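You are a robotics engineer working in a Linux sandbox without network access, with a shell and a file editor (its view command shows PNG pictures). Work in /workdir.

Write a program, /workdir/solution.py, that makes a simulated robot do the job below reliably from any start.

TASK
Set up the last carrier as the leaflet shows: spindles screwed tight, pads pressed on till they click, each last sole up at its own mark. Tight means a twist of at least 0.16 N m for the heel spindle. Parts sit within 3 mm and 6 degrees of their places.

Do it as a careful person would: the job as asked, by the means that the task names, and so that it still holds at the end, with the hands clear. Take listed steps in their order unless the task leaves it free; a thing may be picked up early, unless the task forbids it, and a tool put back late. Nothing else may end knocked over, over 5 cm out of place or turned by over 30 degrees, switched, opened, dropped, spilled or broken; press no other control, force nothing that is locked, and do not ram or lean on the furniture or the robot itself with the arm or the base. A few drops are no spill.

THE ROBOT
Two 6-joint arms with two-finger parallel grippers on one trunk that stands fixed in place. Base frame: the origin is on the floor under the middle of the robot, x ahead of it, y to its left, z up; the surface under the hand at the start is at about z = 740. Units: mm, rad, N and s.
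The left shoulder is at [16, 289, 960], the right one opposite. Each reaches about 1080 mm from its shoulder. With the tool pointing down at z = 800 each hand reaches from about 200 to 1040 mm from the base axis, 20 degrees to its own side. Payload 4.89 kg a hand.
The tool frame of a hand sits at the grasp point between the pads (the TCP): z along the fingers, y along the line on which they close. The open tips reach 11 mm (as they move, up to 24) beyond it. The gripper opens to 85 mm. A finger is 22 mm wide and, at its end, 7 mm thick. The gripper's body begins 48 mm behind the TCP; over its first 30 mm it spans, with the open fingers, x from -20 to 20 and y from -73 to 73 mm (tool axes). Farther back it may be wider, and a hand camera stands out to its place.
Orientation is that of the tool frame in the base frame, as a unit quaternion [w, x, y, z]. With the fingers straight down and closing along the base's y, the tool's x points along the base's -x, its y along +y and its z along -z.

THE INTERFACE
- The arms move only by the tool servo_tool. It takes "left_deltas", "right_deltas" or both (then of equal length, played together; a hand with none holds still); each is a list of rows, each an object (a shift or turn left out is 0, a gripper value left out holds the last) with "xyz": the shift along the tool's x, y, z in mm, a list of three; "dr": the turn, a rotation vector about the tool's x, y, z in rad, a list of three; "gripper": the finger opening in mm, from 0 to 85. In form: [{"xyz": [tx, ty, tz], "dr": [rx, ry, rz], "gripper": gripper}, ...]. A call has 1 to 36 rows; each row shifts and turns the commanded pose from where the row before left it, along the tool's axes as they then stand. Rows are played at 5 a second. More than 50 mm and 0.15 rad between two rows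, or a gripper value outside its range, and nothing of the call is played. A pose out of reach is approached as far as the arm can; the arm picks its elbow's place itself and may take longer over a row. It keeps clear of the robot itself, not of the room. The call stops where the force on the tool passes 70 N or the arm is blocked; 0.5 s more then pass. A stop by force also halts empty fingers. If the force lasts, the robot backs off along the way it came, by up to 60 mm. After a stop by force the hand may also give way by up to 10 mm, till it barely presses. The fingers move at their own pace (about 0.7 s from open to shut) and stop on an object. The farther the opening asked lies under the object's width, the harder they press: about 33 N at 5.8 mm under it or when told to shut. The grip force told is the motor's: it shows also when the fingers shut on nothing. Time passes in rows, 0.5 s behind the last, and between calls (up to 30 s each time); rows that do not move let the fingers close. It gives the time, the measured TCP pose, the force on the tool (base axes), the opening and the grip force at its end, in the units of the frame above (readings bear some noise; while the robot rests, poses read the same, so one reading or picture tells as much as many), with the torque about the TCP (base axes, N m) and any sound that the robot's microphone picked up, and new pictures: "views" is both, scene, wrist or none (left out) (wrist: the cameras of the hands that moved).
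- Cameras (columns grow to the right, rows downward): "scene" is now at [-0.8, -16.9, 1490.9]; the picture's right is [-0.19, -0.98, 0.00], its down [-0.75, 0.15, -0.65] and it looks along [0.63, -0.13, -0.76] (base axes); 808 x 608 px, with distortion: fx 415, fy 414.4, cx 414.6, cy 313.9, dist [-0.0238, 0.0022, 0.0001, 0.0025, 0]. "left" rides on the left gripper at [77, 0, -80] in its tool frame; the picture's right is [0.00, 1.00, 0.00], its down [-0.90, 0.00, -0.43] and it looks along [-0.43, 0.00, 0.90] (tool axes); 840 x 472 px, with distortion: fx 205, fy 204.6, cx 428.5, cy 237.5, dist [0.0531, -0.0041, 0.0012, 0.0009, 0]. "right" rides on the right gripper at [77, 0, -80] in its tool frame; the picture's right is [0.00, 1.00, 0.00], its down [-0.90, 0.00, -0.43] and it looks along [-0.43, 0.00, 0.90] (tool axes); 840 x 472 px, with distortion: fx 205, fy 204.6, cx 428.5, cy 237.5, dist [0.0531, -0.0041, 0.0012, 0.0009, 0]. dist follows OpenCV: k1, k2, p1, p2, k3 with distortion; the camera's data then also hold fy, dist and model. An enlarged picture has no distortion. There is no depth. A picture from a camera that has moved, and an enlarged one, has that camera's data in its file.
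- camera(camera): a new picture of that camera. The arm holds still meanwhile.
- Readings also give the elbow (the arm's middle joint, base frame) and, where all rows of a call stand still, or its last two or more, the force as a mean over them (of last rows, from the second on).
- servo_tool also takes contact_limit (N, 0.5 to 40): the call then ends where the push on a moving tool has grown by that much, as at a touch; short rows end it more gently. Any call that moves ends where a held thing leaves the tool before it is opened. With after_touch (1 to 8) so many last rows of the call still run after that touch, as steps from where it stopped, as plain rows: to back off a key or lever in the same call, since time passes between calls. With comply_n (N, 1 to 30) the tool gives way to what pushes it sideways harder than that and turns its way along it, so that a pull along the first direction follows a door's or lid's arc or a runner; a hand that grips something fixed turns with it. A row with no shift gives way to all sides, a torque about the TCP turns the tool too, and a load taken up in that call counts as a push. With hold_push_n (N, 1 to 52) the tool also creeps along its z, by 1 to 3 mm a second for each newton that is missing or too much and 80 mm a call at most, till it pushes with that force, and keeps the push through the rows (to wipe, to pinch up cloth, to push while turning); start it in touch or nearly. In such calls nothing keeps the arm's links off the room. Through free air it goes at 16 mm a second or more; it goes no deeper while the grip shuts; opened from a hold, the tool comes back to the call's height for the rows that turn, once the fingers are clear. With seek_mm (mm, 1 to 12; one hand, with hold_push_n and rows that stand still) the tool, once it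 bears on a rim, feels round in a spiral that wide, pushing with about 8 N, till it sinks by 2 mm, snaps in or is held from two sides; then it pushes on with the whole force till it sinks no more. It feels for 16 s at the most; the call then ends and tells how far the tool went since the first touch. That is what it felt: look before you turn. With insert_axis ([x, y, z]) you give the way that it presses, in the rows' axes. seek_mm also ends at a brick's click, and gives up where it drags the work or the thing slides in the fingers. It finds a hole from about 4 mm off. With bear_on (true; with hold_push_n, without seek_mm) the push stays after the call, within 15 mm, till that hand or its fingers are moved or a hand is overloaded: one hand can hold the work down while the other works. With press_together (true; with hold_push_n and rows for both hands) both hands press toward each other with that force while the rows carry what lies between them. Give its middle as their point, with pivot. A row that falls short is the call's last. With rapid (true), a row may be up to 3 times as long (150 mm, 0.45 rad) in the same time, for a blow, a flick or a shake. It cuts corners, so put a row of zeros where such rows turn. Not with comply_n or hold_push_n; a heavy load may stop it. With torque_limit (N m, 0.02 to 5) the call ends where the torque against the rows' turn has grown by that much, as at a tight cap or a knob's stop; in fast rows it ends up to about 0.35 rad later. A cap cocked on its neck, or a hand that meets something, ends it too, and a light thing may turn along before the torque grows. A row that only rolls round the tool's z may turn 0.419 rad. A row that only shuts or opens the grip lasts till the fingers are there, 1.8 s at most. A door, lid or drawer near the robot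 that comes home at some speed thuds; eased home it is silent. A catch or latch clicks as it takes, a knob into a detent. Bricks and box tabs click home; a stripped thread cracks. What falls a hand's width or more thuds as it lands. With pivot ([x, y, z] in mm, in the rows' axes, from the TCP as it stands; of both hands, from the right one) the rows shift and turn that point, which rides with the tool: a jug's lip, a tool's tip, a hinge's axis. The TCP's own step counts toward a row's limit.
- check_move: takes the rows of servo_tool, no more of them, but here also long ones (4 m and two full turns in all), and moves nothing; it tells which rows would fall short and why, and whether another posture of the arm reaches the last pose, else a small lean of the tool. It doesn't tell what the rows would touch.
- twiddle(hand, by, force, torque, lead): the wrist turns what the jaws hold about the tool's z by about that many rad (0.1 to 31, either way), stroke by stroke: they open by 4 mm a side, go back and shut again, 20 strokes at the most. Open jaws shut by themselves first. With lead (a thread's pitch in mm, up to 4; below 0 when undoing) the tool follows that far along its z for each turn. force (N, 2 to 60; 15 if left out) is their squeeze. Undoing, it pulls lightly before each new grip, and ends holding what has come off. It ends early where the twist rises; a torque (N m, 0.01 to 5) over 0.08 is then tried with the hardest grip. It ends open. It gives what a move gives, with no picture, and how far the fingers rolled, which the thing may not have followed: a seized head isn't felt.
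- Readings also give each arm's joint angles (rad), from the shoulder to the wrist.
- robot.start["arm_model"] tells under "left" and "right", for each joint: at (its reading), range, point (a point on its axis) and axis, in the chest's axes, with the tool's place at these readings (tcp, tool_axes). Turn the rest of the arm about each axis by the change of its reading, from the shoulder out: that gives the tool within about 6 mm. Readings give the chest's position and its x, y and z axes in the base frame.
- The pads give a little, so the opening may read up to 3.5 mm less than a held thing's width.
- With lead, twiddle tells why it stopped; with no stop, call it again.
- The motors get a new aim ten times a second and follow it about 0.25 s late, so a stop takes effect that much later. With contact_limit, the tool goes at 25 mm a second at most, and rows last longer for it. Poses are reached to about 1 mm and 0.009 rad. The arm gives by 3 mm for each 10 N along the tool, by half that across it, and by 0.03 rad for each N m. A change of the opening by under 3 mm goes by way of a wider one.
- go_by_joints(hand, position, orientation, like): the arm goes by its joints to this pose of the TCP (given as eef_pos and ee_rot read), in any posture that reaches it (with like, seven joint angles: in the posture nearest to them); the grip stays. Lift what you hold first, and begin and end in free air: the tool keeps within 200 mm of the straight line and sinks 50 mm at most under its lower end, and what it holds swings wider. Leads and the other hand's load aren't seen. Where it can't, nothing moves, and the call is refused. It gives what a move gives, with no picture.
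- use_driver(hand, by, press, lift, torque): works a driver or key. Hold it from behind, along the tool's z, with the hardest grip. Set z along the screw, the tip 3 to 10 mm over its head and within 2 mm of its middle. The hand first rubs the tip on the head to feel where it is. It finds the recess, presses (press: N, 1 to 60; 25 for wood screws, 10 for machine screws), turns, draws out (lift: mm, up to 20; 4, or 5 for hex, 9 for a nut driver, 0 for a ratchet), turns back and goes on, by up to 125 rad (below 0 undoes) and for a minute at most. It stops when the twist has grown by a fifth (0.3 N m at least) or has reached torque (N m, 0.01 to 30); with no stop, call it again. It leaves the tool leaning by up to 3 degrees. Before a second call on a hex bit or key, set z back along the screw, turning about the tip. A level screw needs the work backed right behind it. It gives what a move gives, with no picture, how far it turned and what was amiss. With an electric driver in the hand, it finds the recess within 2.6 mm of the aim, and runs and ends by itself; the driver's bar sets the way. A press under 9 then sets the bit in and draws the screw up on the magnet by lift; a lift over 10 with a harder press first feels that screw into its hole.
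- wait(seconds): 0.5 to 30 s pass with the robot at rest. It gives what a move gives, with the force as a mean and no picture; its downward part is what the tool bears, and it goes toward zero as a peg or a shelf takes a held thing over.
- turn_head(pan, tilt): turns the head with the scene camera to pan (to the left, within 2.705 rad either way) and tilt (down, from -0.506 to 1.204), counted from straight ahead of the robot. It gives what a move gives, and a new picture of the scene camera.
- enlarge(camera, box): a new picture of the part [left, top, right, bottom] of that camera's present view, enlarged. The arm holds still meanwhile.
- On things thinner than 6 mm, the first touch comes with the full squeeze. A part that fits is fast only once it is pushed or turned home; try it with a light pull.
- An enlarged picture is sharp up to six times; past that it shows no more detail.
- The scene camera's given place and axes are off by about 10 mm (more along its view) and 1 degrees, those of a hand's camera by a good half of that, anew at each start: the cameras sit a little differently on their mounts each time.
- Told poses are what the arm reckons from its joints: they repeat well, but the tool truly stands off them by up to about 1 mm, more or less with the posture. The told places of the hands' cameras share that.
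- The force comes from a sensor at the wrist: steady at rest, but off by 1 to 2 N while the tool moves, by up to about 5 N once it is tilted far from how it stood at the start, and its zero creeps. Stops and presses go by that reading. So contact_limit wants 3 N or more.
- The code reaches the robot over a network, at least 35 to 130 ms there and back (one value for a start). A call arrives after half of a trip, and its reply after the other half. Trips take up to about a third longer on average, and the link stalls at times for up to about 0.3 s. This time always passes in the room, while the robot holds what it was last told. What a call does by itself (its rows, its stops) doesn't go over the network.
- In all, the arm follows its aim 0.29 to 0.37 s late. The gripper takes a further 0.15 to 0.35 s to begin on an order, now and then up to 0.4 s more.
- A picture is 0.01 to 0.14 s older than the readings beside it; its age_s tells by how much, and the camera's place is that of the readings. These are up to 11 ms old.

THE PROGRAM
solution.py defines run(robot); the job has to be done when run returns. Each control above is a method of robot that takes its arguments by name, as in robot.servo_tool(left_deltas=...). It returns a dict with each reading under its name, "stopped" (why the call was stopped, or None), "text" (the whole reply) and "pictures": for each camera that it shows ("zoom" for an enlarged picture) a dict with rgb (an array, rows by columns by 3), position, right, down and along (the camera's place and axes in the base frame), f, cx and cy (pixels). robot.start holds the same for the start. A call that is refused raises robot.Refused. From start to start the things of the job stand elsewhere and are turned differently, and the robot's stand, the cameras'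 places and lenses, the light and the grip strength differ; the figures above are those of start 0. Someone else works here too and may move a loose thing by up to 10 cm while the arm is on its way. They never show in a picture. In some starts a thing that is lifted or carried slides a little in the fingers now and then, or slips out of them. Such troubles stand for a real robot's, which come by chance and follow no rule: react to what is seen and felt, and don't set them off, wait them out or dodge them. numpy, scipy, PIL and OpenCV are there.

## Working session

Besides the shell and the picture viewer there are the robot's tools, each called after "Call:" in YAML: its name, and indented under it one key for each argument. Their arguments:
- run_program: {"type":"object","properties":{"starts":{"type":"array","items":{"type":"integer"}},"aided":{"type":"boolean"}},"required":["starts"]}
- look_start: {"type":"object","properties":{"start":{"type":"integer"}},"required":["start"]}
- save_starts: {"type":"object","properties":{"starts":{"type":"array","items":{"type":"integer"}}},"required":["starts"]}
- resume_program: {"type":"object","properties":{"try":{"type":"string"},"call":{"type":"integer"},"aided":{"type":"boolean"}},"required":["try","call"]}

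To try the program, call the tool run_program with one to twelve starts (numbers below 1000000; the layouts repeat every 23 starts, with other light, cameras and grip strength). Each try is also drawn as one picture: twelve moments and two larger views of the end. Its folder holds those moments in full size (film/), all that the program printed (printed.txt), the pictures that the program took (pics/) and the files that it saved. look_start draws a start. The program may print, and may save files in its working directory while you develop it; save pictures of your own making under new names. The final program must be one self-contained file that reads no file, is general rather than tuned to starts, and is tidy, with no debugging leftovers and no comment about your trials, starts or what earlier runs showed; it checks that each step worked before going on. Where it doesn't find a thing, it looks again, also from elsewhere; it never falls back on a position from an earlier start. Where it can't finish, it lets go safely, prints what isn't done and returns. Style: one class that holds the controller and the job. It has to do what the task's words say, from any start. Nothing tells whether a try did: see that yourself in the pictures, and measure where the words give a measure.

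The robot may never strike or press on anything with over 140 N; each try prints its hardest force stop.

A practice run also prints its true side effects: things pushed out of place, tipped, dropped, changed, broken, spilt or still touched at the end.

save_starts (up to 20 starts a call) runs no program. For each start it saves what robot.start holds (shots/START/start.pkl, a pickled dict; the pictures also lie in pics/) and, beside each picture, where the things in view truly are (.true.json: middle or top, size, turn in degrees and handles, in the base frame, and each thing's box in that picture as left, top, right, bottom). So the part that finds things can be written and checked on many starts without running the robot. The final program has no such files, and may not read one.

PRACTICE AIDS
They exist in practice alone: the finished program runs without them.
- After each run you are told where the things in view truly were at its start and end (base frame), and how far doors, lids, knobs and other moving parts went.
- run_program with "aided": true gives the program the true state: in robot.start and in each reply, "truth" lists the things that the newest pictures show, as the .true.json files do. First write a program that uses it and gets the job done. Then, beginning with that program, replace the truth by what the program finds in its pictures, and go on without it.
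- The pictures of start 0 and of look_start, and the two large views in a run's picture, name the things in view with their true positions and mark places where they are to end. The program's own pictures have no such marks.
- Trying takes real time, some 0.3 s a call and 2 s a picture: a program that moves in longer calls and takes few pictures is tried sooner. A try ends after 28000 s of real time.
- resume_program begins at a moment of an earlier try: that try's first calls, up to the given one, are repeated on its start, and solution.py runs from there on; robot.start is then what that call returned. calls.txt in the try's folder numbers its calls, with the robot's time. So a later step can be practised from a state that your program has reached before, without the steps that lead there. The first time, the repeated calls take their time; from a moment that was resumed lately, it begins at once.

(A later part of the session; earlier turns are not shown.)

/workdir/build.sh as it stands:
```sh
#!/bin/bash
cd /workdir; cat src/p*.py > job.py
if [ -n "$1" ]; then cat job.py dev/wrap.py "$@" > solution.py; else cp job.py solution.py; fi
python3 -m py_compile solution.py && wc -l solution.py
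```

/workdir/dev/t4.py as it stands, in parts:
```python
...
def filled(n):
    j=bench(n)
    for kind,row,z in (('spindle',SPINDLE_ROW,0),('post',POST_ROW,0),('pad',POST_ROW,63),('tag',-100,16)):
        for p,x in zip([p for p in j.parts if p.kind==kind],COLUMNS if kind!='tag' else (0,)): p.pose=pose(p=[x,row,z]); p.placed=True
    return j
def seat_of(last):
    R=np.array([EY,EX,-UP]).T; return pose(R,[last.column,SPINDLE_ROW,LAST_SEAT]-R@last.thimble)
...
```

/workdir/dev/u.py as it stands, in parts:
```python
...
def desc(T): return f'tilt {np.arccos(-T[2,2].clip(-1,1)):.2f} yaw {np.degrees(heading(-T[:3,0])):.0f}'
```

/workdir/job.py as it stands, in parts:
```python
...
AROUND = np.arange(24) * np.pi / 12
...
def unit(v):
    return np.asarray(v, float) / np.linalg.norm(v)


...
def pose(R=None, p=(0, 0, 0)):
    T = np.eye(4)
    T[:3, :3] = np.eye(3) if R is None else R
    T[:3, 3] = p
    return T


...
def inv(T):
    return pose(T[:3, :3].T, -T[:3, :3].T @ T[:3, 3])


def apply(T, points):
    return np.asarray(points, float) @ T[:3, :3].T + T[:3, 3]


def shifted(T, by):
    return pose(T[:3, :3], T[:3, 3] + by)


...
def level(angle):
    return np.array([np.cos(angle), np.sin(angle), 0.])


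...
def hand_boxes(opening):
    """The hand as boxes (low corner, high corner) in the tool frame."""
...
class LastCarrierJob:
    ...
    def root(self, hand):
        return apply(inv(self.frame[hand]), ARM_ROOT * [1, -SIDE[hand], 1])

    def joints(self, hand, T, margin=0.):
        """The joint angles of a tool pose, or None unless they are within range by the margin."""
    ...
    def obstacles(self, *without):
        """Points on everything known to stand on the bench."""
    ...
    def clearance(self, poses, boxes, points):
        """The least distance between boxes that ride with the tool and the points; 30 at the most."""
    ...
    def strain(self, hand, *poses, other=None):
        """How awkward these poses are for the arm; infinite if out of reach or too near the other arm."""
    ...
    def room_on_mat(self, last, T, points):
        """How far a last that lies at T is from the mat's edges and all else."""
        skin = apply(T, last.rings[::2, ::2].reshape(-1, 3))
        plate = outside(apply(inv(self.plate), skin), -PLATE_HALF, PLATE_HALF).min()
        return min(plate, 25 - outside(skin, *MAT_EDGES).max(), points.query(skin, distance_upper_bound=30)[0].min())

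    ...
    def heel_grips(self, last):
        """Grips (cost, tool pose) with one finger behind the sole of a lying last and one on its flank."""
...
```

```bash
cd /workdir && cat src/p5_parts.py
```

```text
    # ---------------------------------------------------------------- picking and setting small parts

    def crowding(self, poses, opening, points):
        """A cost for little room around the hand at these poses; infinite where it would touch."""
        room = self.clearance(poses, hand_boxes(opening), points)
        return np.inf if room < 1.5 else 0.04 * max(0, 9 - room)

    def holds(self, hand, part):
        """The ways to grip a small part where it is, as (cost, lean, tool pose), the best first."""
        height, ahead = part.pinch
        points, options = self.obstacles(part), []
        for lean, yaw in itertools.product(LEANS, AROUND[::12] if part.kind == 'tag' else AROUND):
            T = part.pose @ downward(height * UP, yaw, lean) @ pose(p=-ahead * UP)
            floor = min(self.headroom(T, hand_boxes(width)) for width in (part.width, part.opening))
            T = shifted(T, max(0, 2.5 - floor) * UP)
            x, _, z = apply(inv(T) @ part.pose, height * UP)
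            tilt, askew = np.arccos(np.clip(-T[2, 2], -1, 1)), abs(T[2, 1])
            if tilt < 1.05 and askew < 0.14 and abs(x) < 8 and z < 22:
                cost = tilt + 2 * askew + self.strain(hand, T, shifted(T, (part.stub[1] + 25) * UP))
                if cost < np.inf:
                    cost += self.crowding([shifted(T, rise * UP) for rise in (0, 20, 40, 60)], part.opening, points)
                if cost < np.inf:
                    options.append((cost, lean, T))
        return sorted(options, key=lambda option: option[0])

    def setting(self, hand, part, in_hand, seat):
        """The best (cost, pose of the part) for setting a part that is held like this on its seat."""
        points, best = self.obstacles(part), (np.inf, None)
        for spin in [0.] if part.kind in ('tag', 'last') else AROUND:
            goal = seat @ pose(rot(spin * UP))
            T = goal @ inv(in_hand)
            cost = np.arccos(np.clip(-T[2, 2], -1, 1)) + self.strain(hand, T, shifted(T, (part.depth + 20) * UP))
            if cost < best[0]:
                cost += self.crowding([shifted(T, rise * UP) for rise in (0, 20, 40)], part.opening, points)
            if cost < best[0] and part.kind == 'spindle':
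                cost += 0.3 * max(0, 5.4 - self.stroke(hand, shifted(T, part.depth * UP), seat, 1, points))
            if cost < best[0]:
                best = cost, goal
        return best

    def plan(self, part, seat):
        """The (cost, hand, tool pose) of the best grip with which the part gets to its seat."""
        best = (np.inf, None, None)
        for hand in HANDS:
            leans = set()
            for cost, lean, T in self.holds(hand, part):
                cost += 0.2 * self.parked(hand)
                if lean not in leans and cost < best[0]:
                    leans.add(lean)
                    cost += self.setting(hand, part, inv(T) @ part.pose, seat)[0]
                    best = cheapest([best, (cost, hand, T)])
        return best

    def hover(self, hand, T, rise, grip=None):
        """Takes the hand over the pose T, with the other arm out of the way."""
        self.park(OTHER[hand])
        over = self.raised(hand, T, T[2, 3] + rise)
        if over is None:
            raise RuntimeError(f'the {hand} arm cannot get over its goal')
        self.travel(hand, over, grip)

    def view_of(self, hand, part):
        return self.look(hand, apply(part.pose, part.middle), 2.2 * np.ptp(part.rings, axis=(0, 1)).max() + 80)

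    def approach(self, hand, part, T):
        """Looks at a part from over the grip T and gives the grip as corrected; None if the part lies otherwise."""
        self.hover(hand, T, max(75 if part.kind == 'last' else 60, 120 - T[2, 3]), part.opening)
        before, view = part.pose, self.view_of(hand, part)
        if self.settle(part, [view]) < 0.55 or not self.has_colour(part, view):
            part.pose = before
            self.search(part)
            return None
        shift = apply(part.pose, part.middle) - apply(before, part.middle)
        if np.linalg.norm(shift) > 10 or part.pose[:3, 2] @ before[:3, 2] < 0.98:
            return None
        T = shifted(T, shift) if part.kind == 'pad' else part.pose @ inv(before) @ T
        self.move(hand, shifted(T, 55 * UP), shifted(T, 48 * UP), step=15)
        return T

    def pick(self, hand, part, T):
        """Grips a part with the tool at about T and lifts it; tells whether it did."""
        T = self.approach(hand, part, T)
        if T is None:
            return False
        if self.feel(hand, T, 7):
            self.rise(hand, 60)
            self.search(part)
            return False
        self.move(hand, T)
        part.in_hand = inv(self.tcp(hand)) @ part.pose
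        if self.take(hand, part):
            return True
        self.fingers(hand, part.opening)
        self.rise(hand, 60)
        return False

    def take(self, hand, part):
        """Shuts the fingers on the part and lifts it out; tells whether it came along."""
        if not self.gripping(part, self.fingers(hand, max(0, part.width - 12))):
            return False
        part.source = part.pose
        self.load[hand] = part
        if part.kind != 'last':
            middle = apply(part.in_hand, part.pinch[0] * UP)
            axis = part.in_hand[:3, 1 if part.kind == 'tag' else 2]
            square = np.cross(axis, EY) * np.sign(axis[1]) if part.kind == 'tag' else axis[1] * np.cross(EY, axis)
            part.in_hand = pose(rot(square), middle * [1, 0, 1]) @ pose(p=-middle) @ part.in_hand
        self.rise(hand, 50 if part.kind == 'last' else part.stub[1] + 25, step=8)
        return True

    @staticmethod
    def gripping(part, opening):
        low, high = (44, 74) if part.kind == 'last' else (max(part.width - 4, 2), part.width + 3)
        return low < opening < high

    def sight_load(self, hand, views, slack, slides=((0, 0),), reach=4.):
        """The best (quality, pose in the tool) of the held part, fitted from these slides (drop, turn)."""
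        part, tool = self.load[hand], self.tcp(hand)
        forward = unit(np.cross(tool[:3, 1], UP))
        axes = pose(np.array([forward, tool[:3, 1], np.cross(forward, tool[:3, 1])]).T, apply(tool, 12 * UP))
        fits = []
        for drop, turn in slides:
            part.pose = axes @ twist([0, 0, -drop, 0, turn, 0]) @ inv(axes) @ tool @ part.in_hand
            fits.append((self.fit(part, views, slack, reach, axes), inv(tool) @ part.pose))
        return max(fits, key=lambda fit: fit[0])

    def check_hold(self, hand, view):
        """Makes sure that the hand still holds its part, and allows for a slide; tells whether it slid."""
        part = self.load[hand]
        if not self.gripping(part, self.opening(hand)):
            raise RuntimeError(f'the {part.kind} slipped out of the fingers')
        quality, _ = self.sight_load(hand, [view], [0.3, 1, 1.5, 0.002, 0.02, 0.002], reach=3.)
        if quality > 0.8:
            return False
        turns = (0,) if part.kind == 'pad' else (0, -0.2, 0.2)
        better, in_hand = self.sight_load(hand, [view], [0.3, 1, 3, 0.03, 0.1 if turns[-1] else 0.002, 0.002],
                                          itertools.product(range(0, 41, 5), turns))
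        if better < 0.4:
            raise RuntimeError(f'the {part.kind} is not seen in the hand')
        change = apply(in_hand, part.rings) - apply(part.in_hand, part.rings)
        if better < quality + 0.12 or np.linalg.norm(change, axis=2).max() < 4:
            return False
        part.in_hand = in_hand
        return True

    def line_up(self, hand, target, seat):
        """Brings the held part just over its seat on the target; gives the tool's pose with the part seated."""
        part = self.load[hand]
        for _ in range(4):
            cost, goal = self.setting(hand, part, part.in_hand, target.pose @ seat)
            if cost == np.inf:
                raise RuntimeError(f'the {part.kind} cannot be set in as it is held')
            T = goal @ inv(part.in_hand)
            back = -50 * np.clip(0.4 + T[2, 0], 0, 1) * level(heading(T[:3, 0])) * (part.kind != 'last')
            hovers = [shifted(T, (part.depth + rise) * UP + share * back)
                      for rise in (40, 20) for share in (1, 0.5, 0)]
            self.travel(hand, max(hovers, key=lambda hover: self.reachable(hand, hover)))
            view = self.look(hand, (goal[:3, 3] + 2 * apply(self.tcp(hand), 5 * UP)) / 3,
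                             500 if part.kind == 'last' else 250)
            if self.check_hold(hand, view):
                continue
            expected = target.pose
            if part.kind in ('tag', 'last') or self.fit(target, [view], [3, 3, 0.01, 0.001, 0.001, 0.001], 4) < 0.5:
                target.pose = expected
            T = shifted(T, (target.pose - expected)[:3, 3])
            self.move(hand, shifted(T, (self.tcp(hand) - T)[2, 3] * UP), step=20)
            if not self.feel(hand, shifted(T, (part.depth + 7) * UP), 6):
                return T
            drop = (self.tcp(hand) - T)[2, 3] - part.depth - 1
            part.in_hand = inv(T) @ shifted(T @ part.in_hand, -drop * UP)
            self.rise(hand, 30)
        raise RuntimeError(f'the {part.kind} does not stay put in the fingers')

    @staticmethod
    def likeliest(T, misses):
        """The pose near T at which an opening most likely is, given the places where it was missed."""
        spots = grid((-6, -6), (6, 6), 0.25).reshape(-1, 3)
        odds = np.exp(-np.linalg.norm(spots, axis=1) / 1.3)
        for miss in misses:
            odds *= 1 - 0.95 * np.exp(-(np.linalg.norm((T[:3, 3] + spots - miss)[:, :2], axis=1) / 1.1) ** 3)
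        return shifted(T, spots[odds.argmax()])

    def seek(self, hand, force, width):
        down = (-UP @ self.tcp(hand)[:3, :3]).tolist()
        self.servo(hand, [STILL] * 3, hold_push_n=force, seek_mm=width, insert_axis=down)

    def insert(self, hand, T, force, enough):
        """Lowers the held part till it is in by enough mm, feeling round where it stands on the rim."""
        part, misses = self.load[hand], []

        def height():
            return self.tcp(hand)[2, 3] - T[2, 3]

        while len(misses) < 30:
            spot = self.likeliest(T, misses)
            over = shifted(spot, (height() + 4 if misses else part.depth + 5) * UP)
            self.move(hand, shifted(self.tcp(hand), (over - self.tcp(hand))[2, 3] * UP), over, step=4)
            self.feel(hand, shifted(spot, -3 * UP), force, step=2)
            if height() > part.depth - enough and part.kind != 'pad' and len(misses) % 8 == 0:
                self.seek(hand, 10, 6)
            if height() < part.depth - enough:
                return
            if not self.gripping(part, self.opening(hand)):
                break
            misses.append(self.tcp(hand)[:3, 3])
        raise RuntimeError(f'the {part.kind} does not go in')

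    def press(self, hand, T, force):
        """Pushes straight down, to a little under the height of T at the most."""
        self.feel(hand, shifted(self.tcp(hand), ((T - self.tcp(hand))[2, 3] - force / 3 - 2) * UP), force, step=2)

    def let_go(self, hand, opening=None):
        part = self.load[hand]
        part.pose, self.load[hand] = self.tcp(hand) @ part.in_hand, None
        self.fingers(hand, opening or part.opening)

    def confirm(self, hand, part, seat):
        """Backs away from a part that was set, and looks whether it sits on its seat."""
        self.rise(hand, 65)
        part.pose = seat
        quality = self.fit(part, [self.view_of(hand, part)], [2, 2, 0.05, 0.001, 0.001, 0.01], 3)
        if quality < 0.55 or np.linalg.norm((part.pose - seat)[:3, 3]) > 3:
            part.pose = seat
            raise RuntimeError(f'the {part.kind} is not seen on its seat')
        part.placed = True

    def fetch(self, kind, seat):
        """Picks up the free part of that kind that suits the seat best, unless one is in hand."""
        for _ in range(6):
            for hand, part in self.load.items():
                if part is not None:
                    return hand, part
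            free = [part for part in self.resting() if part.kind == kind and not part.placed]
            cost, hand, T, part = min(((*self.plan(part, seat), part) for part in free),
                                      key=lambda option: option[0], default=(np.inf,) * 4)
            if cost == np.inf:
                break
            self.pick(hand, part, T)
        raise RuntimeError(f'no {kind} can be brought there')

    # ---------------------------------------------------------------- spindles

    def stroke(self, hand, T, seat, sense, points):
        """How far the tool can go round the seat's axis from T, clockwise for sense 1."""
        boxes = hand_boxes(KINDS['spindle'].opening)
        for angle in np.arange(0, 6.2, 0.15):
            turned = seat @ pose(rot(-sense * (angle + 0.15) * UP)) @ inv(seat) @ T
            if not self.reachable(hand, turned, margin=0.04) or self.clearance([turned], boxes, points) < 3:
                return angle
        return angle

    def turning_rows(self, hand, seat, angle, feed):
        """Rows that take the tool clockwise round the seat's axis and down by feed mm a turn."""
        T = self.tcp(hand)
        upright = T[2, 2] < -0.9995
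        count = int(np.ceil(abs(angle) / (0.41 if upright else 0.14)))
        step = angle / count
        if upright:
            return [{'dr': [0, 0, step], 'xyz': [0, 0, feed * step / 2 / np.pi]}] * count
        screw = pose(rot(-step * UP), -feed * step / 2 / np.pi * UP)
        return self.rows((T, seat @ screw @ inv(seat) @ T), 50, 0.15) * count

    def lifting_force(self, hand):
        return self.call('servo_tool', **{hand + '_deltas': [STILL] * 3})[hand + '_contact_force'][2]

    def engage(self, hand, T):
        """Starts the held spindle's thread, which shows in that it then resists a light pull."""
        part = self.load[hand]
        points, misses = self.obstacles(), []
        while len(misses) < 12:
            spot = self.likeliest(T, misses)
            self.move(hand, shifted(spot, (part.depth + 4) * UP), step=4)
            free = self.lifting_force(hand)
            if not self.feel(hand, shifted(spot, 4 * UP), 4, step=1.5):
                raise RuntimeError('the spindle does not meet the plate')
            seat = pose(p=apply(self.tcp(hand) @ part.in_hand, [0, 0, 0]) * [1, 1, 0])
            angle = self.stroke(hand, self.tcp(hand), seat, 1, points)
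            press = {'xyz': (-1.2 * UP @ self.tcp(hand)[:3, :3]).tolist()}
            self.servo(hand, [press] + self.turning_rows(hand, seat, angle, 0.8 * PITCH))
            low = self.tcp(hand)
            self.servo(hand, [{'xyz': (1.2 * UP @ low[:3, :3]).tolist()}] * 3)
            if self.lifting_force(hand) < free - 3:
                self.servo(hand, [{'xyz': (-2.4 * UP @ low[:3, :3]).tolist()}, STILL])
                return
            misses += [spot[:3, 3]] * 2
            self.move(hand, shifted(low, 6 * UP))
            self.servo(hand, self.turning_rows(hand, seat, -angle, 0) + [STILL])
        raise RuntimeError('the thread does not catch')

    def screw_home(self, hand, part, seat):
        """Runs a started spindle down, stroke by stroke, and tightens it."""
        points, (height, ahead) = self.obstacles(part), part.pinch
        options = []
        for lean, yaw in itertools.product(LEANS[:7], AROUND):
            T = downward(apply(part.pose, height * UP) * UP + seat[:3, 3], yaw, lean) @ pose(p=-ahead * UP)
            if self.reachable(hand, T, shifted(T, 10 * UP), margin=0.04) and not (options and options[-1][0] > 5.5):
                options.append((self.stroke(hand, T, seat, 1, points) - abs(lean), T))
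                options.sort(key=lambda option: option[0])
        if not options or options[-1][0] < 1:
            raise RuntimeError('no room to turn the spindle')
        start = options[-1][1]
        angle, top = self.stroke(hand, start, seat, 1, points), start[2, 3]
        if abs(start[2, 2] - self.tcp(hand)[2, 2]) > 0.002 or start[2, 2] > -0.9995:
            self.rise(hand, 25)
            self.travel(hand, shifted(start, 10 * UP))
        else:
            self.wind_back(hand, seat, start)
        self.move(hand, start, step=5)
        for _ in range(int(55 / angle) + 1):
            self.fingers(hand, part.width - 3.5)
            tight = self.servo(hand, self.turning_rows(hand, seat, angle, PITCH), torque_limit=0.1)['stopped']
            sunk = top - self.tcp(hand)[2, 3]
            self.fingers(hand, part.width + 9)
            start = shifted(start, (max(top - sunk, top - part.depth) - start[2, 3]) * UP)
            self.wind_back(hand, seat, start)
            self.move(hand, start, step=5)
            if (tight and sunk > 5 or sunk > part.depth - 1.5) and self.tighten(hand, part, seat):
                return
        raise RuntimeError('the spindle does not get tight')

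    def wind_back(self, hand, seat, start):
        angle = (heading(start[:3, 1]) - heading(self.tcp(hand)[:3, 1]) + 0.2) % (2 * np.pi) - 0.2
        if angle > 0.05:
            self.servo(hand, self.turning_rows(hand, seat, -angle, 0))

    def tighten(self, hand, part, seat):
        """Twists with the hardest grip, step by step; tells whether the twist came up."""
        zero = np.mean([self.servo(hand, [STILL])[hand + '_moment'][2] for _ in range(3)])
        start = self.tcp(hand)
        self.fingers(hand, part.width - 12)
        twists = [0.]
        while len(twists) < 22 and np.mean(twists[-2:]) < 0.27:
            rows = self.turning_rows(hand, seat, 0.02 if max(twists) > 0.1 else 0.04, PITCH)
            twists.append(self.servo(hand, rows + [STILL])[hand + '_moment'][2] - zero)
            if len(twists) > 8 and max(twists) < 0.1:
                break
        self.fingers(hand, part.width + 9)
        if np.mean(sorted(twists)[-3:]) > 0.21 or np.mean(twists[-2:]) >= 0.27:
            return True
        self.move(hand, start)
        return False

    def set_spindle(self, column):
        hole = new_part('hole', self.plate @ pose(p=[column, SPINDLE_ROW, 0]))
        hand, part = self.fetch('spindle', hole.pose)
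        self.engage(hand, self.line_up(hand, hole, np.eye(4)))
        self.let_go(hand)
        seat = pose(p=(hole.pose[:3, 3] + part.pose[:3, 3]) * [0.5, 0.5, 0])
        self.screw_home(hand, part, seat)
        self.confirm(hand, part, seat)

    # ---------------------------------------------------------------- posts, pads and the tag

    def set_post(self, column):
        hole = new_part('hole', self.plate @ pose(p=[column, POST_ROW, 0]))
        hand, part = self.fetch('post', hole.pose)
        self.insert(hand, self.line_up(hand, hole, np.eye(4)), 9, 5)
        self.let_go(hand)
        self.confirm(hand, part, hole.pose)

    def standing(self, kind, x, y):
        for part in self.parts:
            if part.kind == kind and part.placed and np.linalg.norm((inv(self.plate) @ part.pose)[:2, 3] - [x, y]) < 20:
                return part
        raise RuntimeError(f'its {kind} is missing')

    def set_pad(self, column):
        post = self.standing('post', column, POST_ROW)
        shoulder = post.profile[1][1]
        hand, part = self.fetch('pad', shifted(post.pose, shoulder * UP))
        T = self.line_up(hand, post, pose(p=shoulder * UP))
        self.sounds = ''
        self.insert(hand, T, 10, 3)
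        if not self.clicked():
            self.press(hand, T, 16)
        self.let_go(hand)
        part.pose = shifted(post.pose, shoulder * UP)
        if not self.clicked():
            self.press_pad(hand, part)
        self.confirm(hand, part, part.pose)

    def clicked(self):
        return 'click' in self.sounds or 'snap' in self.sounds

    def press_pad(self, hand, pad):
        """Presses a pad home with the tips of the shut fingers, till it clicks."""
        T = self.tcp(hand)
        tips = apply(T, corners(hand_boxes(0)[[0, 4]]))
        lowest = tips[tips[:, 2] < tips[:, 2].min() + 1.5].mean(0)
        T = shifted(T, apply(pad.pose, pad.profile[-1][1] * UP) - lowest)
        self.rise(hand, T[2, 3] + 16 - self.tcp(hand)[2, 3])
        self.move(hand, shifted(T, 16 * UP), grip=0)
        self.move(hand, shifted(T, 10 * UP))
        for force in (22, 35):
            self.feel(hand, shifted(T, -20 * UP), force, step=2)
            if self.clicked():
                self.move(hand, shifted(T, 12 * UP))
                self.fingers(hand, 60)
                return
        raise RuntimeError('the pad did not click')

    def set_tag(self):
        slot = new_part('slot', self.plate @ pose(p=SLOT))
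        hand, part = self.fetch('tag', shifted(slot.pose, SLOT_TOP * UP))
        self.insert(hand, self.line_up(hand, slot, pose(p=SLOT_TOP * UP)), 6, 5)
        self.let_go(hand)
        self.confirm(hand, part, shifted(slot.pose, SLOT_TOP * UP))
```

```bash
cd /workdir && cat src/p6_lasts.py src/p9_end.py; cat dev/wrap.py dev/u.py dev/t7.py dev/t4.py dev/d4.py lg
```

```text
    # ---------------------------------------------------------------- lasts

    def backed_off(self, last, grip):
        """The grip, drawn back till the gripper's body is clear of the last."""
        body, skin = hand_boxes(85)[8:], last.rings.reshape(-1, 3)
        while self.clearance([grip], body, skin) < 3:
            grip = grip @ pose(p=-1.5 * UP)
        return grip

    def side_grips(self, last, leans):
        """Grips (lean, tool in the last's frame) across sole and instep of a lying last; lean is toward the heel."""
        up = np.sign(last.pose[2, 1])
        for lean, flip in itertools.product(leans, (0, np.pi)):
            R = (rot(up * lean * UP) @ np.array([EX, up * UP, -up * EY]).T
                 @ rot(0.2 * up * max(lean, 0) * EX) @ rot((flip - 0.3 * up) * UP))
            yield lean, self.backed_off(last, pose(R, [16, 0, -20]))

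    def sole_grips(self, last):
        """Grips (cost, tool in the last's frame) across the waist, from the side of the sole."""
        for x, lean, flip in itertools.product((-28, -36, -44, -52), (0, 0.15, 0.3, 0.45), (0, np.pi)):
            grip = self.backed_off(last, pose(rot(lean * EY) @ rot(flip * UP), [x, 0, -24]))
            yield (BALANCE - x) / 20, grip

    def lifting(self, hand, T, points):
        """The cost of taking or leaving a lying last with the tool at T."""
        cost = self.strain(hand, T, shifted(T, 55 * UP))
        if cost == np.inf or self.headroom(T, hand_boxes(60)) < 2:
            return np.inf
        return cost + self.crowding([shifted(T, rise * UP) for rise in (0, 20, 40, 60)], 85, points)

    def hands_apart(self, side, sole):
        """The room between the two grippers while one takes the last from the other."""
        boxes = np.concatenate([hand_boxes(52), hand_boxes(70)[:8]])
        points = np.concatenate([block(*(high - low)[:2] / 2, low[2], high[2], 7) + (low + high) * [0.5, 0.5, 0]
                                 for low, high in boxes])
        way = [inv(side) @ sole @ pose(p=-back * UP) for back in (0, 15, 30, 60)]
        return self.clearance(way, hand_boxes(SOLE_OPENING), points)

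    def meeting(self, giver, side, sole):
        """The best (cost, pose of the last) at which it can pass from one grip to the other."""
        options = []
        for x, yaw, roll in itertools.product((-330, 0, 330), AROUND[::2], (0, -0.35, 0.35, -0.7, 0.7)):
            last = pose(rot(yaw * UP) @ rot((np.pi + roll) * EX), [x, -40, 215])
            A, B = last @ side, last @ sole
            if A[2, 2] < 0.05 and self.reachable(giver, A):
                cost = (abs(roll) + 0.5 * (x == 0) + self.strain(giver, A, A @ pose(p=-90 * UP), other=B)
                        + self.strain(OTHER[giver], B, B @ pose(p=-80 * UP), other=A))
                options.append((cost, last))
        return cheapest(options)[:2]

    def plan_pass(self, last, seat):
        """The best way for one hand to lift the last and the other to set it on its seat, if there is one."""
        points, options = self.obstacles(last), []
        for giver in HANDS:
            sides = [(abs(lean) + self.lifting(giver, last.pose @ side, points), side)
                     for lean, side in self.side_grips(last, (0, -0.2, -0.4, 0.2))]
            sides = [option for option in sides if option[0] < np.inf]
            soles = [(cost + self.setting(OTHER[giver], last, inv(sole), seat)[0], sole)
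                     for cost, sole in (self.sole_grips(last) if sides else ())]
            options += [(a + b, giver, side, sole) for a, side in sides for b, sole in soles if b < np.inf]
        for _, giver, side, sole in sorted(options, key=lambda option: option[0]):
            if self.hands_apart(side, sole) > 5:
                cost, place = self.meeting(giver, side, sole)
                if cost < 1.5:
                    return Record(giver=giver, side=side, sole=sole, place=place)
        return None

    def room_on_mat(self, last, T, points):
        """How far a last that lies at T is from the mat's edges and all else."""
        skin = apply(T, last.rings[::2, ::2].reshape(-1, 3))
        plate = outside(apply(inv(self.plate), skin), -PLATE_HALF, PLATE_HALF).min()
        return min(plate, 25 - outside(skin, *MAT_EDGES).max(), points.query(skin, distance_upper_bound=30)[0].min())

    def plan_relay(self, last, seat):
        """A way to lay the last down where it can be passed on from, if there is one."""
        points, start = self.obstacles(last), last.pose
        grips = [(abs(lean) + self.lifting(hand, start @ side, points), hand, side)
                 for lean, side in self.side_grips(last, (0, 0.2, 0.35, 0.5, 0.6, 0.7, -0.3, -0.5)) for hand in HANDS]
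        grips = sorted((grip for grip in grips if grip[0] < np.inf), key=lambda grip: grip[0])[:3]
        tree, options = KDTree(points), []
        for x, y, yaw in itertools.product((-380, -330, -290, 290, 330, 380), (-40, 10), AROUND if grips else ()):
            T = lying((x, y), yaw, -np.sign(start[2, 1]))
            room = self.room_on_mat(last, T, tree)
            if room > 15:
                options += [(cost + self.lifting(hand, T @ side, points) - room / 50, hand, side, T)
                            for cost, hand, side in grips]
        for cost, hand, side, T in sorted(options, key=lambda option: option[0]):
            if cost < np.inf and self.plan_pass(Record(**{**vars(last), 'pose': T}), seat):
                return Record(giver=hand, side=side, place=T)
        return None

    def lay_down(self, hand, place):
        """Lays what the hand holds on the mat and lets go of it."""
        part = self.load[hand]
        T = place @ inv(part.in_hand)
        self.hover(hand, T, 50)
        self.move(hand, shifted(T, 50 * UP), shifted(T, 22 * UP), step=15)
        self.feel(hand, shifted(T, -12 * UP), 5, step=3)
        self.let_go(hand)
        part.pose = place
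        self.rise(hand, 60)

    def heel_grips(self, last):
        """Grips (cost, tool pose) with one finger behind the sole of a lying last and one on its flank."""
        up, skin = np.sign(last.pose[2, 1]), apply(last.pose, last.rings.reshape(-1, 3))
        for x, lean, flip in itertools.product((-45, -60, -75), (0.3, 0.5, 0.7, 0.85, 1.), (0, np.pi)):
            T = downward(apply(last.pose, [x, 20 * up, -16]), heading(last.pose[:3, 0]), lean)
            T = T @ pose(rot(flip * UP), -finger_reach(85) * UP)
            while self.clearance([T], hand_boxes(85), skin) < 1:
                T = shifted(T, UP)
            yield lean - x / 100, T

    def plan_drag(self, last):
        """The best (cost, hand, grip, pull) for drawing a last toward the arm that is nearest to it."""
        hand = min(HANDS, key=lambda hand: np.linalg.norm(self.root(hand) - last.pose[:3, 3]))
        toward, points = unit((self.root(hand) - last.pose[:3, 3]) * [1, 1, 0]), self.obstacles(last)
        tree, options = KDTree(points), []
        pulls = [length * level(angle) for angle in AROUND for length in (30, 60, 90, 120)]
        pulls = [pull for pull in pulls if pull @ toward > 15
                 and min(self.room_on_mat(last, shifted(last.pose, s * pull), tree) for s in (0.5, 1)) > 10]
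        for (cost, T), pull in itertools.product(self.heel_grips(last), pulls):
            cost += self.strain(hand, T, shifted(T, 55 * UP), shifted(T, pull)) - pull @ toward / 50
            if cost < min((option[0] for option in options), default=np.inf):
                way = [shifted(T, share * pull + rise * UP) for share in (0, 0.5, 1) for rise in (-5, 30)]
                options.append((cost + self.crowding(way, 85, points), hand, T, pull))
        return min(options, key=lambda option: option[0], default=(np.inf,) * 4)

    def drag(self, last):
        """Draws a last that is out of reach over the mat by its heel."""
        cost, hand, T, pull = self.plan_drag(last)
        if cost == np.inf:
            raise RuntimeError('the last is out of reach')
        T = self.approach(hand, last, T)
        if T is None:
            return
        self.feel(hand, shifted(T, -6 * UP), 5, step=3)
        self.move(hand, shifted(self.tcp(hand), 4 * UP))
        self.fingers(hand, 60)
        self.servo(hand, self.rows((self.tcp(hand), shifted(self.tcp(hand), pull)), 6, 1) + [STILL])
        self.fingers(hand, 85)
        self.rise(hand, 50)
        last.pose = shifted(last.pose, pull)
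        self.search(last)

    def measure_last(self, hand):
        """Measures with both hands' cameras how this hand holds the last."""
        last = self.load[hand]
        views = [self.look(camera, apply(self.tcp(hand) @ last.in_hand, last.middle), 560)
                 for camera in (hand, OTHER[hand])]
        quality, last.in_hand = self.sight_load(hand, views, [8, 4, 8, 0.08, 0.15, 0.08], reach=14.)
        if quality < 0.5:
            raise RuntimeError('the last is not seen in the hand')

    def pass_last(self, plan):
        """Passes the last from the hand that lifted it to the other, which takes it from the sole."""
        giver, taker, last = plan.giver, OTHER[plan.giver], self.load[plan.giver]
        self.travel(giver, plan.place @ inv(last.in_hand))
        self.travel(taker, plan.place @ plan.sole @ pose(p=-80 * UP), grip=SOLE_OPENING)
        self.measure_last(giver)
        grip = self.tcp(giver) @ last.in_hand @ plan.sole
        self.move(taker, grip @ pose(p=-70 * UP), grip @ pose(p=-40 * UP), step=15)
        if self.feel(taker, grip, 6) or not self.gripping(last, self.fingers(taker, last.width - 12)):
            raise RuntimeError('the other hand did not get hold of the last')
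        last.in_hand = inv(self.tcp(taker)) @ self.tcp(giver) @ last.in_hand
        self.load = {giver: None, taker: last}
        self.fingers(giver, 70)
        self.move(giver, self.tcp(giver) @ pose(p=-90 * UP), step=15)
        self.fingers(giver, 85)
        self.measure_last(taker)
        self.park(giver)

    def bring_last(self, last, spindle, seat):
        """Gets the last sole up into the hand that can set it on the spindle, and gives that hand."""
        for _ in range(9):
            plan = self.plan_pass(last, spindle.pose @ seat)
            if plan:
                self.inspect(OTHER[plan.giver], spindle, spindle.pose @ seat @ plan.sole)
                if self.pick(plan.giver, last, last.pose @ plan.side):
                    self.pass_last(plan)
                    return OTHER[plan.giver]
                continue
            plan = self.plan_relay(last, spindle.pose @ seat)
            if plan is None:
                self.drag(last)
            elif self.pick(plan.giver, last, last.pose @ plan.side):
                self.lay_down(plan.giver, plan.place)
        raise RuntimeError('the last cannot be brought within reach')

    def inspect(self, hand, part, T):
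        """Fits a part on the plate in a view from over the tool pose T."""
        self.hover(hand, T, 50, 85)
        before = part.pose
        if self.fit(part, [self.view_of(hand, part)], [3, 3, 0.01, 1e-3, 1e-3, 1e-3]) < 0.5:
            part.pose = before
            raise RuntimeError(f'the {part.kind} is not seen in its place')

    def set_last(self, last):
        spindle = self.standing('spindle', last.column, SPINDLE_ROW)
        R = self.plate[:3, :3] @ np.array([EY, EX, -UP]).T
        seat = inv(pose(spindle.pose[:3, :3])) @ pose(R, LAST_SEAT * UP - R @ last.thimble)
        hand = self.bring_last(last, spindle, seat)
        T = self.line_up(hand, spindle, seat)
        self.insert(hand, T, 4, 9)
        self.press(hand, T, 15)
        self.let_go(hand, SOLE_OPENING)
        self.confirm(hand, last, spindle.pose @ seat)

def run(robot):
    LastCarrierJob(robot).work()


import pickle, time, traceback
np.set_printoptions(precision=2, suppress=True, linewidth=170)
class Dev(LastCarrierJob):
    count = 0
    def log(self, *a):
        with open('log.txt', 'a') as f: print(f"{self.state['clock']:7.1f}", *a, file=f)
    def call(self, control, **kw):
        r = super().call(control, **kw); Dev.count += 1
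        if r.get('truth'): self.truth = r['truth']
        if control == 'servo_tool':
            h = 'left' if 'left_deltas' in kw else 'right'; T = self.tcp(h)
            extra = [l[:200] for l in r['text'].split('\n') if not l.startswith(('left_', 'right_', 'chest', 'head', 'clock', 'truth')) and 'joints allow' not in l]
            import sys; who = [f.name for f in traceback.extract_stack()[:-1] if f.name not in ('servo', 'call')][-3:]
            self.log(Dev.count, '/'.join(who), h[0], len(kw[h + '_deltas']), {k: v for k, v in kw.items() if 'deltas' not in k} or '', T[:3, 3], 'F', (np.array(r.get(h + '_mean force', r[h + '_contact_force'])) @ self.frame[h][:3, :3]).round(1), 'M', (np.array(r[h + '_moment']) @ self.frame[h][:3, :3]), 'w', r[h + '_opening'], r[h + '_gripper_force'], *extra)
        return r
    def look(self, camera, point=None, span=None):
        v = super().look(camera, point, span); who = '/'.join([f.name for f in traceback.extract_stack()[:-1]][-2:])
        d = {k: x for k, x in vars(v).items() if k != 'rgb'}; d['raw'] = cv2.imencode('.jpg', v.raw, [1, 97])[1]; d.update(who=who, point=point, gains=self.gains[camera], truth=getattr(self, 'truth', None), frame=self.frame[camera])
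        pickle.dump(d, open(f'view_{Dev.count:04d}.pkl', 'wb')); self.log(Dev.count, 'look', camera, who); v.n = Dev.count
        return v
    def fit(self, part, views, slack, reach=6., axes=None):
        T0 = part.pose; q = super().fit(part, views, slack, reach, axes); who = [f.name for f in traceback.extract_stack()[:-1]]
        if 'discover' not in who and who[-1] != 'sight_load':
            self.log('  fit', who[-1], part.kind, f'{q:.2f}', part.pose[:3, 3], 'moved', apply(part.pose, part.middle) - apply(T0, part.middle), rotvec(part.pose @ inv(T0)))
            self.fits.append((getattr(views[0], 'n', 0), who[-1], part.kind, part.colour, getattr(part, 'foot', None), part.pose, q)); pickle.dump(self.fits, open('fits.pkl', 'wb'))
        return q
    fits = []
    def sight_load(self, hand, views, *a, **k):
        q, T = super().sight_load(hand, views, *a, **k); part = self.load[hand]; start = part.in_hand
        self.log('  sight', traceback.extract_stack()[-2].name, part.kind, f'{q:.2f}', 'in tool', T[:3, 3], 'moved', apply(T, part.middle) - apply(start, part.middle), rotvec(T @ inv(start)))
        self.fits.append((getattr(views[0], 'n', 0), 'sight', part.kind, part.colour, getattr(part, 'foot', None), self.tcp(hand) @ T, q)); pickle.dump(self.fits, open('fits.pkl', 'wb'))
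        return q, T
    def save(self, name):
        d = {k: v for k, v in vars(self).items() if k not in ('robot', 'state')}
        pickle.dump((Dev.count, d), open(f'state_{name}.pkl', 'wb')); self.log('SAVED', name, 'at call', Dev.count); print(name, Dev.count, round(self.state['clock']), end='; ')
    def restore(self, path):
        Dev.count, d = pickle.load(open(path, 'rb')); vars(self).update(d)
        for p in self.parts:
            n = new_part(p.kind, p.pose, p.colour, getattr(p, 'foot', None)); vars(p).update({k: v for k, v in vars(n).items() if k not in ('placed', 'lost')})
import sys, glob, pickle; sys.path[:0]=['/workdir']
from job import *
from mont import mont
np.set_printoptions(precision=2, suppress=True, linewidth=170)
def bgr(a): return np.ascontiguousarray(np.clip(a,0,255).astype(np.uint8)[...,::-1])
def fake(n=2):
    class R: start=pickle.load(open(f'/workdir/shots/{n}/start.pkl','rb'))
    return LastCarrierJob(R)
def views(run,who=''):
    out=[]
    for f in sorted(glob.glob(f'/workdir/runs/{run}/view_*.pkl')):
        v=Record(**pickle.load(open(f,'rb')))
        if who not in v.who: continue
        v.raw=cv2.imdecode(v.raw,1); v.rgb=cv2.GaussianBlur(v.raw.astype(np.float32),(0,0),0.7)*v.gains; v.n=int(f[-8:-4]); v.run=run; out.append(screens(v))
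    return out
def state(run,name):
    j=fake(int(run.split('start')[1])%23 if int(run.split('start')[1])%23<12 else 2); vars(j).update(pickle.load(open(f'/workdir/runs/{run}/state_{name}.pkl','rb'))[1])
    return j
def dots(im,uv,c=(0,0,255),r=1):
    for u in np.reshape(uv,(-1,2)):
        if np.abs(u).max()<5000: cv2.circle(im,(int(round(u[0]*8)),int(round(u[1]*8))),r*8,c,1,cv2.LINE_AA,3)
    return im
def truthT(v,name):
    return [(t,apply(inv(v.frame),t['centre'])) for t in v.truth if name in t['name']]
def screens(v):
    v.screens=[(inv(v.pose)@inv(v.frame)@T,hand_boxes(o)) for T,o in v.hands.values()]; return v
def draw(im,j,part,v,c=(0,255,0),s=1):
    e=j.contour(part,part.pose,v); ok=j.in_sight(v,e.at)
    for p in project(v,e.at[ok])*s+(s-1)/2: cv2.circle(im,(int(round(p[0])),int(round(p[1]))),0,c,-1)
    return im
def crop(j,part,v,size=240,half=None):
    uv=project(v,apply(part.pose,part.rings.reshape(-1,3))); c=(uv.min(0)+uv.max(0))/2; h=half or np.ptp(uv,axis=0).max()*0.65+5; s=size/2/h
    M=np.array([[s,0,size/2-s*c[0]],[0,s,size/2-s*c[1]]]); im=cv2.warpAffine(bgr(v.rgb*(150/max(np.percentile(v.rgb,80),40))),M,(size,size),flags=cv2.INTER_CUBIC)
    e=j.contour(part,part.pose,v); ok=j.in_sight(v,e.at)
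    for p in project(v,e.at[ok])@M[:,:2].T+M[:,2]: cv2.circle(im,(int(round(p[0])),int(round(p[1]))),0,(0,255,0),-1)
    return im
def label(im,t): cv2.putText(im,t,(3,12),0,0.42,(255,255,255),1); return im
STANDS={0:(760,-146,-134),1:(797,-33,-135),2:(690,-68,-135),3:(832,-68,-135),5:(797,-104,-135),7:(486,490,-90),9:(726,-104,-135)}
def put(j,h,T):
    B=j.frame[h]@T; x,y,z,w=Rotation.from_matrix(B[:3,:3]).as_quat(); j.state[h+'_eef_pos']=B[:3,3]; j.state[h+'_ee_rot']=[w,x,y,z]
def bench(n,pads=((-206,-204),(-121,-204),(199,-157),(130,-177))):
    j=fake(); x,y,a=STANDS[n] if n in STANDS else n; j.frame={k:pose(rot(np.radians(a)*UP),[x,y,761]) for k in j.frame}; j.plate=np.eye(4); j.parts=[]
    for h in HANDS: put(j,h,j.parking_pose(h))
    for x in (260,320,380,440): j.parts+=[new_part('spindle',pose(p=[-x,-182,8])),new_part('post',pose(p=[x,-182,8]))]
    j.parts+=[new_part('pad',pose(p=[*p,-12])) for p in pads]+[new_part('tag',pose(p=[0,-182.5,2]))]
    for c,f,x in (('blue','L',-410),('yellow','L',-280),('blue','R',280),('yellow','R',410)): j.parts.append(new_part('last',lying((x,4.5),np.radians(98 if f=='R' else 82),1 if f=='R' else -1),c,f))
    for p,x in zip(j.parts[-4:],(52,-156,156,-52)): p.column=x
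    j.fixtures=[block(110,18,-12,8)+[s*350,-182,0] for s in (1,-1)]+[block(28,12,-12,2)+[0,-182,0]]
    return j
def desc(T): return f'tilt {np.arccos(-T[2,2].clip(-1,1)):.2f} yaw {np.degrees(heading(-T[:3,0])):.0f}'
from t4 import *
for n,full in ((3,0),(3,1),((868,-104,-135),0),((868,-33,-135),0),((903,-68,-135),0)):
    j=bench(n) if full else filled(n); L={(p.colour[0]+p.foot):p for p in j.parts if p.kind=='last'}
    for k in ('bR','yR','yL'): L[k].pose=seat_of(L[k])
    last=L['bL']; t=time.time(); c,h,T,pull=j.plan_drag(last)
    print(n,full,np.linalg.norm(j.root('left')[:2]-[-410,4.5]).round(),c, c<np.inf and (h,desc(T),T[2,0].round(2),T[:3,3],apply(inv(last.pose),T[:3,3]),pull),f'{time.time()-t:.1f}')
    if c<np.inf:
        last.pose=shifted(last.pose,pull); pl=j.plan_relay(last,seat_of(last)); print('   relay',pl and desc(last.pose@pl.side))
from u import *
import time
def filled(n):
    j=bench(n)
    for kind,row,z in (('spindle',SPINDLE_ROW,0),('post',POST_ROW,0),('pad',POST_ROW,63),('tag',-100,16)):
        for p,x in zip([p for p in j.parts if p.kind==kind],COLUMNS if kind!='tag' else (0,)): p.pose=pose(p=[x,row,z]); p.placed=True
    return j
def seat_of(last):
    R=np.array([EY,EX,-UP]).T; return pose(R,[last.column,SPINDLE_ROW,LAST_SEAT]-R@last.thimble)
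if __name__=='__main__':
  for n in map(int,sys.argv[1:]):
    j=filled(n); L={(p.colour[0]+p.foot):p for p in j.parts if p.kind=='last'}
    for k in ('bR','yR','yL','bL'):
        last=L[k]; seat=seat_of(last)
        for it in range(4):
            t=time.time(); pl=j.plan_pass(last,seat)
            if pl:
                print(n,k,'pass',pl.giver,desc(last.pose@pl.side),'side',pl.side[:3,3],'sole',pl.sole[:3,3],desc(seat@pl.sole),'meet',pl.place[:3,3],f'{np.degrees(heading(pl.place[:3,0])):.0f}',desc(pl.place@pl.side),desc(pl.place@pl.sole),f'apart {j.hands_apart(pl.side,pl.sole):.1f} {time.time()-t:.1f}s'); last.pose=seat; break
            pl=j.plan_relay(last,seat)
            if pl:
                print(n,k,'relay',pl.giver,desc(last.pose@pl.side),pl.side[:3,3],'to',pl.place[:2,3],f'{np.degrees(heading(pl.place[:3,0])):.0f}',desc(pl.place@pl.side),f'{time.time()-t:.1f}s'); last.pose=pl.place; continue
            print(n,k,'drag needed',f'{time.time()-t:.1f}s'); last.pose=shifted(last.pose,[70,-50,0])
def run(robot):
    j = Dev.__new__(Dev); j.robot = robot; j.state = dict(robot.start); t = time.time(); clock = robot.start['clock']
    j.restore('/workdir/runs/014_start3/state_yL.pkl' if clock < 400 else '/workdir/runs/014_start2/state_p-156.pkl')
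    L = {p.colour[0] + p.foot: p for p in j.parts if p.kind == 'last'}
    def relay(last):
        pts = j.obstacles(last)
        c, h, side = cheapest((abs(l) + j.lifting(h, last.pose @ s, pts), h, s) for l, s in j.side_grips(last, (0, .2, .35, .5, .6, .7)) for h in HANDS)
        if c == np.inf: return j.drag(last)
        if not j.pick(h, last, last.pose @ side): raise RuntimeError('no pick')
        j.lay_down(h, lying((-310, -20), heading(last.pose[:3, 0]), -np.sign(last.pose[2, 1])))
    def only_pass(last):
        R = np.array([EY, EX, -UP]).T; pl = j.plan_pass(last, pose(R, [last.column, SPINDLE_ROW, LAST_SEAT] - R @ last.thimble))
        if not j.pick(pl.giver, last, last.pose @ pl.side): raise RuntimeError('no pick')
        j.save('picked'); j.pass_last(pl)
    if clock < 400:
        steps = [('drag', j.drag, L['bL']), ('bL', relay, L['bL']), ('pass', only_pass, L['bR'])]
    else:
        Dev.count = 255; j.rise('left', 40)
        pad = min((p for p in j.parts if p.kind == 'pad'), key=lambda p: np.linalg.norm(p.pose[:2, 3] - [-146, -159])); pad.pose = pose(p=[156, POST_ROW, 63]); pad.placed = True
        steps = [('bR', j.set_last, L['bR']), ('d', j.set_pad, -156), ('t', lambda _: j.set_tag(), 0), ('yL', j.set_last, L['yL'])]
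    for name, step, arg in steps:
        try: step(arg); j.save(name)
        except Exception as e:
            print(name, 'FAILED', repr(e)[:300]); j.log('FAILED', traceback.format_exc()); break
    print('wall', time.time() - t)
#!/usr/bin/env python3
import sys,re
run,a,b=sys.argv[1],int(sys.argv[2]),int(sys.argv[3]); pat=sys.argv[4] if len(sys.argv)>4 else ''; mom=len(sys.argv)>5
n=0
for l in open(f'/workdir/runs/{run}/log.txt'):
    m=re.match(r'\s*[\d.]+ (\d+) ',l)
    if m: n=int(m.group(1))
    if not a<=n<=b or not re.match(r'\s*[\d.]+ ',l): continue
    if pat.startswith('!'):
        if re.search(pat[1:],l): continue
    elif pat and not re.search(pat,l): continue
    l=re.sub(r'^\s*[\d.]+ ','',l.rstrip()); l=re.sub(r'\w+/(\w+/\w+) ',r'\1 ',l)
    l=re.sub(r'stopped in row (\d+) \(\w+ hand\): the force on the tool changed by as much as was asked.*?(?=heard|the \w+ tool went|$)',r'TOUCH\1 ',l)
    l=re.sub(r", 'insert_axis': \[.*?\]",'',l); l=l.replace("'contact_limit': ",'')
    if not mom: l=re.sub(r' M \[.*?\]','',l)
    l=re.sub(r'(-?\d+\.\d\d+)(?=[^\]]*\] F)',lambda m:f'{float(m.group(1)):.1f}',l)
    l=re.sub(r'-0\.(?=[ \]])','0',l); l=re.sub(r'(\d)\.(?=[ \]])',r'\1',l); l=re.sub(r' +',' ',l).replace('[ ','[').replace(' ]',']')
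    print(l[:260])
```

```bash
cd /workdir && ./build.sh && cd dev && cat > t8.py <<'E'
from t4 import *
j=filled(3); L={(p.colour[0]+p.foot):p for p in j.parts if p.kind=='last'}
for k in ('bR','yR','yL'): L[k].pose=seat_of(L[k])
last=L['bL']; print('root',j.root('left'), 'last',last.pose[:3,3], last.pose[:3,:3])
pts=j.obstacles(last)
for c,T in j.heel_grips(last):
    print(f'{c:.2f}',desc(T),T[:3,3],apply(inv(last.pose),T[:3,3]),f'r {np.linalg.norm((T[:3,3]-j.root("left"))[:2]):.0f}', j.joints('left',T,-9), f'{j.strain("left",T):.2f}', f'{j.clearance([T],hand_boxes(85),pts):.1f}')
toward=unit((j.root('left')-last.pose[:3,3])*[1,1,0]); print(toward); tree=KDTree(pts)
for a in AROUND:
    if level(a)@toward>0.2: print(round(np.degrees(a)),[round(j.room_on_mat(last,shifted(last.pose,l*level(a)),tree)) for l in (15,30,60,90,120)])
E
python3 t8.py
```

```text
1571 solution.py
root [ 200.82 -890.95  199.  ] last [-410.     4.5   18.4] [[ 0.14  0.19  0.97]
 [ 0.98 -0.14 -0.11]
 [ 0.11  0.97 -0.21]]
0.75 tilt 0.30 yaw 82 [-428.4   -43.92   46.56] [-47.04  30.5  -18.24] r 1055 None inf 30.0
0.75 tilt 0.30 yaw -98 [-428.4   -43.92   46.56] [-47.04  30.5  -18.24] r 1055 None inf 30.0
0.95 tilt 0.50 yaw 82 [-428.68  -45.91   45.71] [-49.13  29.89 -18.11] r 1054 None inf 30.0
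0.95 tilt 0.50 yaw -98 [-428.68  -45.91   45.71] [-49.13  29.89 -18.11] r 1054 None inf 30.0
1.15 tilt 0.70 yaw 82 [-428.93  -47.69   44.48] [-51.06  28.89 -17.9 ] r 1052 None inf 21.4
1.15 tilt 0.70 yaw -98 [-428.93  -47.69   44.48] [-51.06  28.89 -17.9 ] r 1052 None inf 30.0
1.30 tilt 0.85 yaw 82 [-429.09  -48.85   43.33] [-52.35  27.91 -17.69] r 1052 None inf 4.9
1.30 tilt 0.85 yaw -98 [-429.09  -48.85   43.33] [-52.35  27.91 -17.69] r 1052 None inf 30.0
1.45 tilt 1.00 yaw 82 [-429.23  -49.82   42.03] [-53.48  26.74 -17.44] r 1051 None inf -6.8
1.45 tilt 1.00 yaw -98 [-429.23  -49.82   42.03] [-53.48  26.74 -17.44] r 1051 None inf 29.6
0.90 tilt 0.30 yaw 82 [-430.47  -58.68   44.89] [-62.04  30.5  -18.24] r 1045 None inf 30.0
0.90 tilt 0.30 yaw -98 [-430.47  -58.68   44.89] [-62.04  30.5  -18.24] r 1045 None inf 30.0
1.10 tilt 0.50 yaw 82 [-430.75  -60.67   44.04] [-64.13  29.89 -18.11] r 1043 None inf 30.0
1.10 tilt 0.50 yaw -98 [-430.75  -60.67   44.04] [-64.13  29.89 -18.11] r 1043 None inf 30.0
1.30 tilt 0.70 yaw 82 [-431.    -62.45   42.8 ] [-66.06  28.89 -17.9 ] r 1042 None inf 19.7
1.30 tilt 0.70 yaw -98 [-431.    -62.45   42.8 ] [-66.06  28.89 -17.9 ] r 1042 None inf 30.0
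1.45 tilt 0.85 yaw 82 [-431.16  -63.61   41.66] [-67.35  27.91 -17.69] r 1041 None inf 1.7
1.45 tilt 0.85 yaw -98 [-431.16  -63.61   41.66] [-67.35  27.91 -17.69] r 1041 None inf 30.0
1.60 tilt 1.00 yaw 82 [-431.3   -64.59   40.35] [-68.48  26.74 -17.44] r 1040 None inf -10.3
1.60 tilt 1.00 yaw -98 [-431.3   -64.59   40.35] [-68.48  26.74 -17.44] r 1040 None inf 23.5
1.05 tilt 0.30 yaw 82 [-432.55  -73.44   43.21] [-77.04  30.5  -18.24] r 1034 None inf 30.0
1.05 tilt 0.30 yaw -98 [-432.55  -73.44   43.21] [-77.04  30.5  -18.24] r 1034 None inf 30.0
1.25 tilt 0.50 yaw 82 [-432.83  -75.43   42.36] [-79.13  29.89 -18.11] r 1033 None inf 30.0
1.25 tilt 0.50 yaw -98 [-432.83  -75.43   42.36] [-79.13  29.89 -18.11] r 1033 None inf 30.0
1.45 tilt 0.70 yaw 82 [-433.08  -77.21   41.13] [-81.06  28.89 -17.9 ] r 1032 None inf 18.1
1.45 tilt 0.70 yaw -98 [-433.08  -77.21   41.13] [-81.06  28.89 -17.9 ] r 1032 None inf 30.0
1.60 tilt 0.85 yaw 82 [-433.24  -78.37   39.98] [-82.35  27.91 -17.69] r 1031 [-0.17  1.59  0.07  2.14  0.84 -0.91] inf 0.1
1.60 tilt 0.85 yaw -98 [-433.24  -78.37   39.98] [-82.35  27.91 -17.69] r 1031 [-0.17  1.59  0.07  2.14  0.84  2.24] inf 30.0
1.75 tilt 1.00 yaw 82 [-433.38  -79.35   38.67] [-83.48  26.74 -17.44] r 1030 [-0.19  1.58  0.21  2.39  0.71 -0.83] inf -11.5
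1.75 tilt 1.00 yaw -98 [-433.38  -79.35   38.67] [-83.48  26.74 -17.44] r 1030 [-0.19  1.58  0.21  2.39  0.71  2.31] inf 21.9
[ 0.56 -0.83  0.  ]
0 [34, 34, 34, 34, 34]
15 [30, 26, 18, 11, 3]
240 [13, 6, -9, -24, -39]
255 [17, 13, 1, -3, -10]
270 [21, 21, 1, 1, 1]
285 [24, 28, 0, 1, 1]
300 [28, 36, 6, 1, 1]
315 [31, 42, 15, 1, 1]
330 [34, 47, 27, 13, 1]
345 [35, 42, 49, 57, 26]
```

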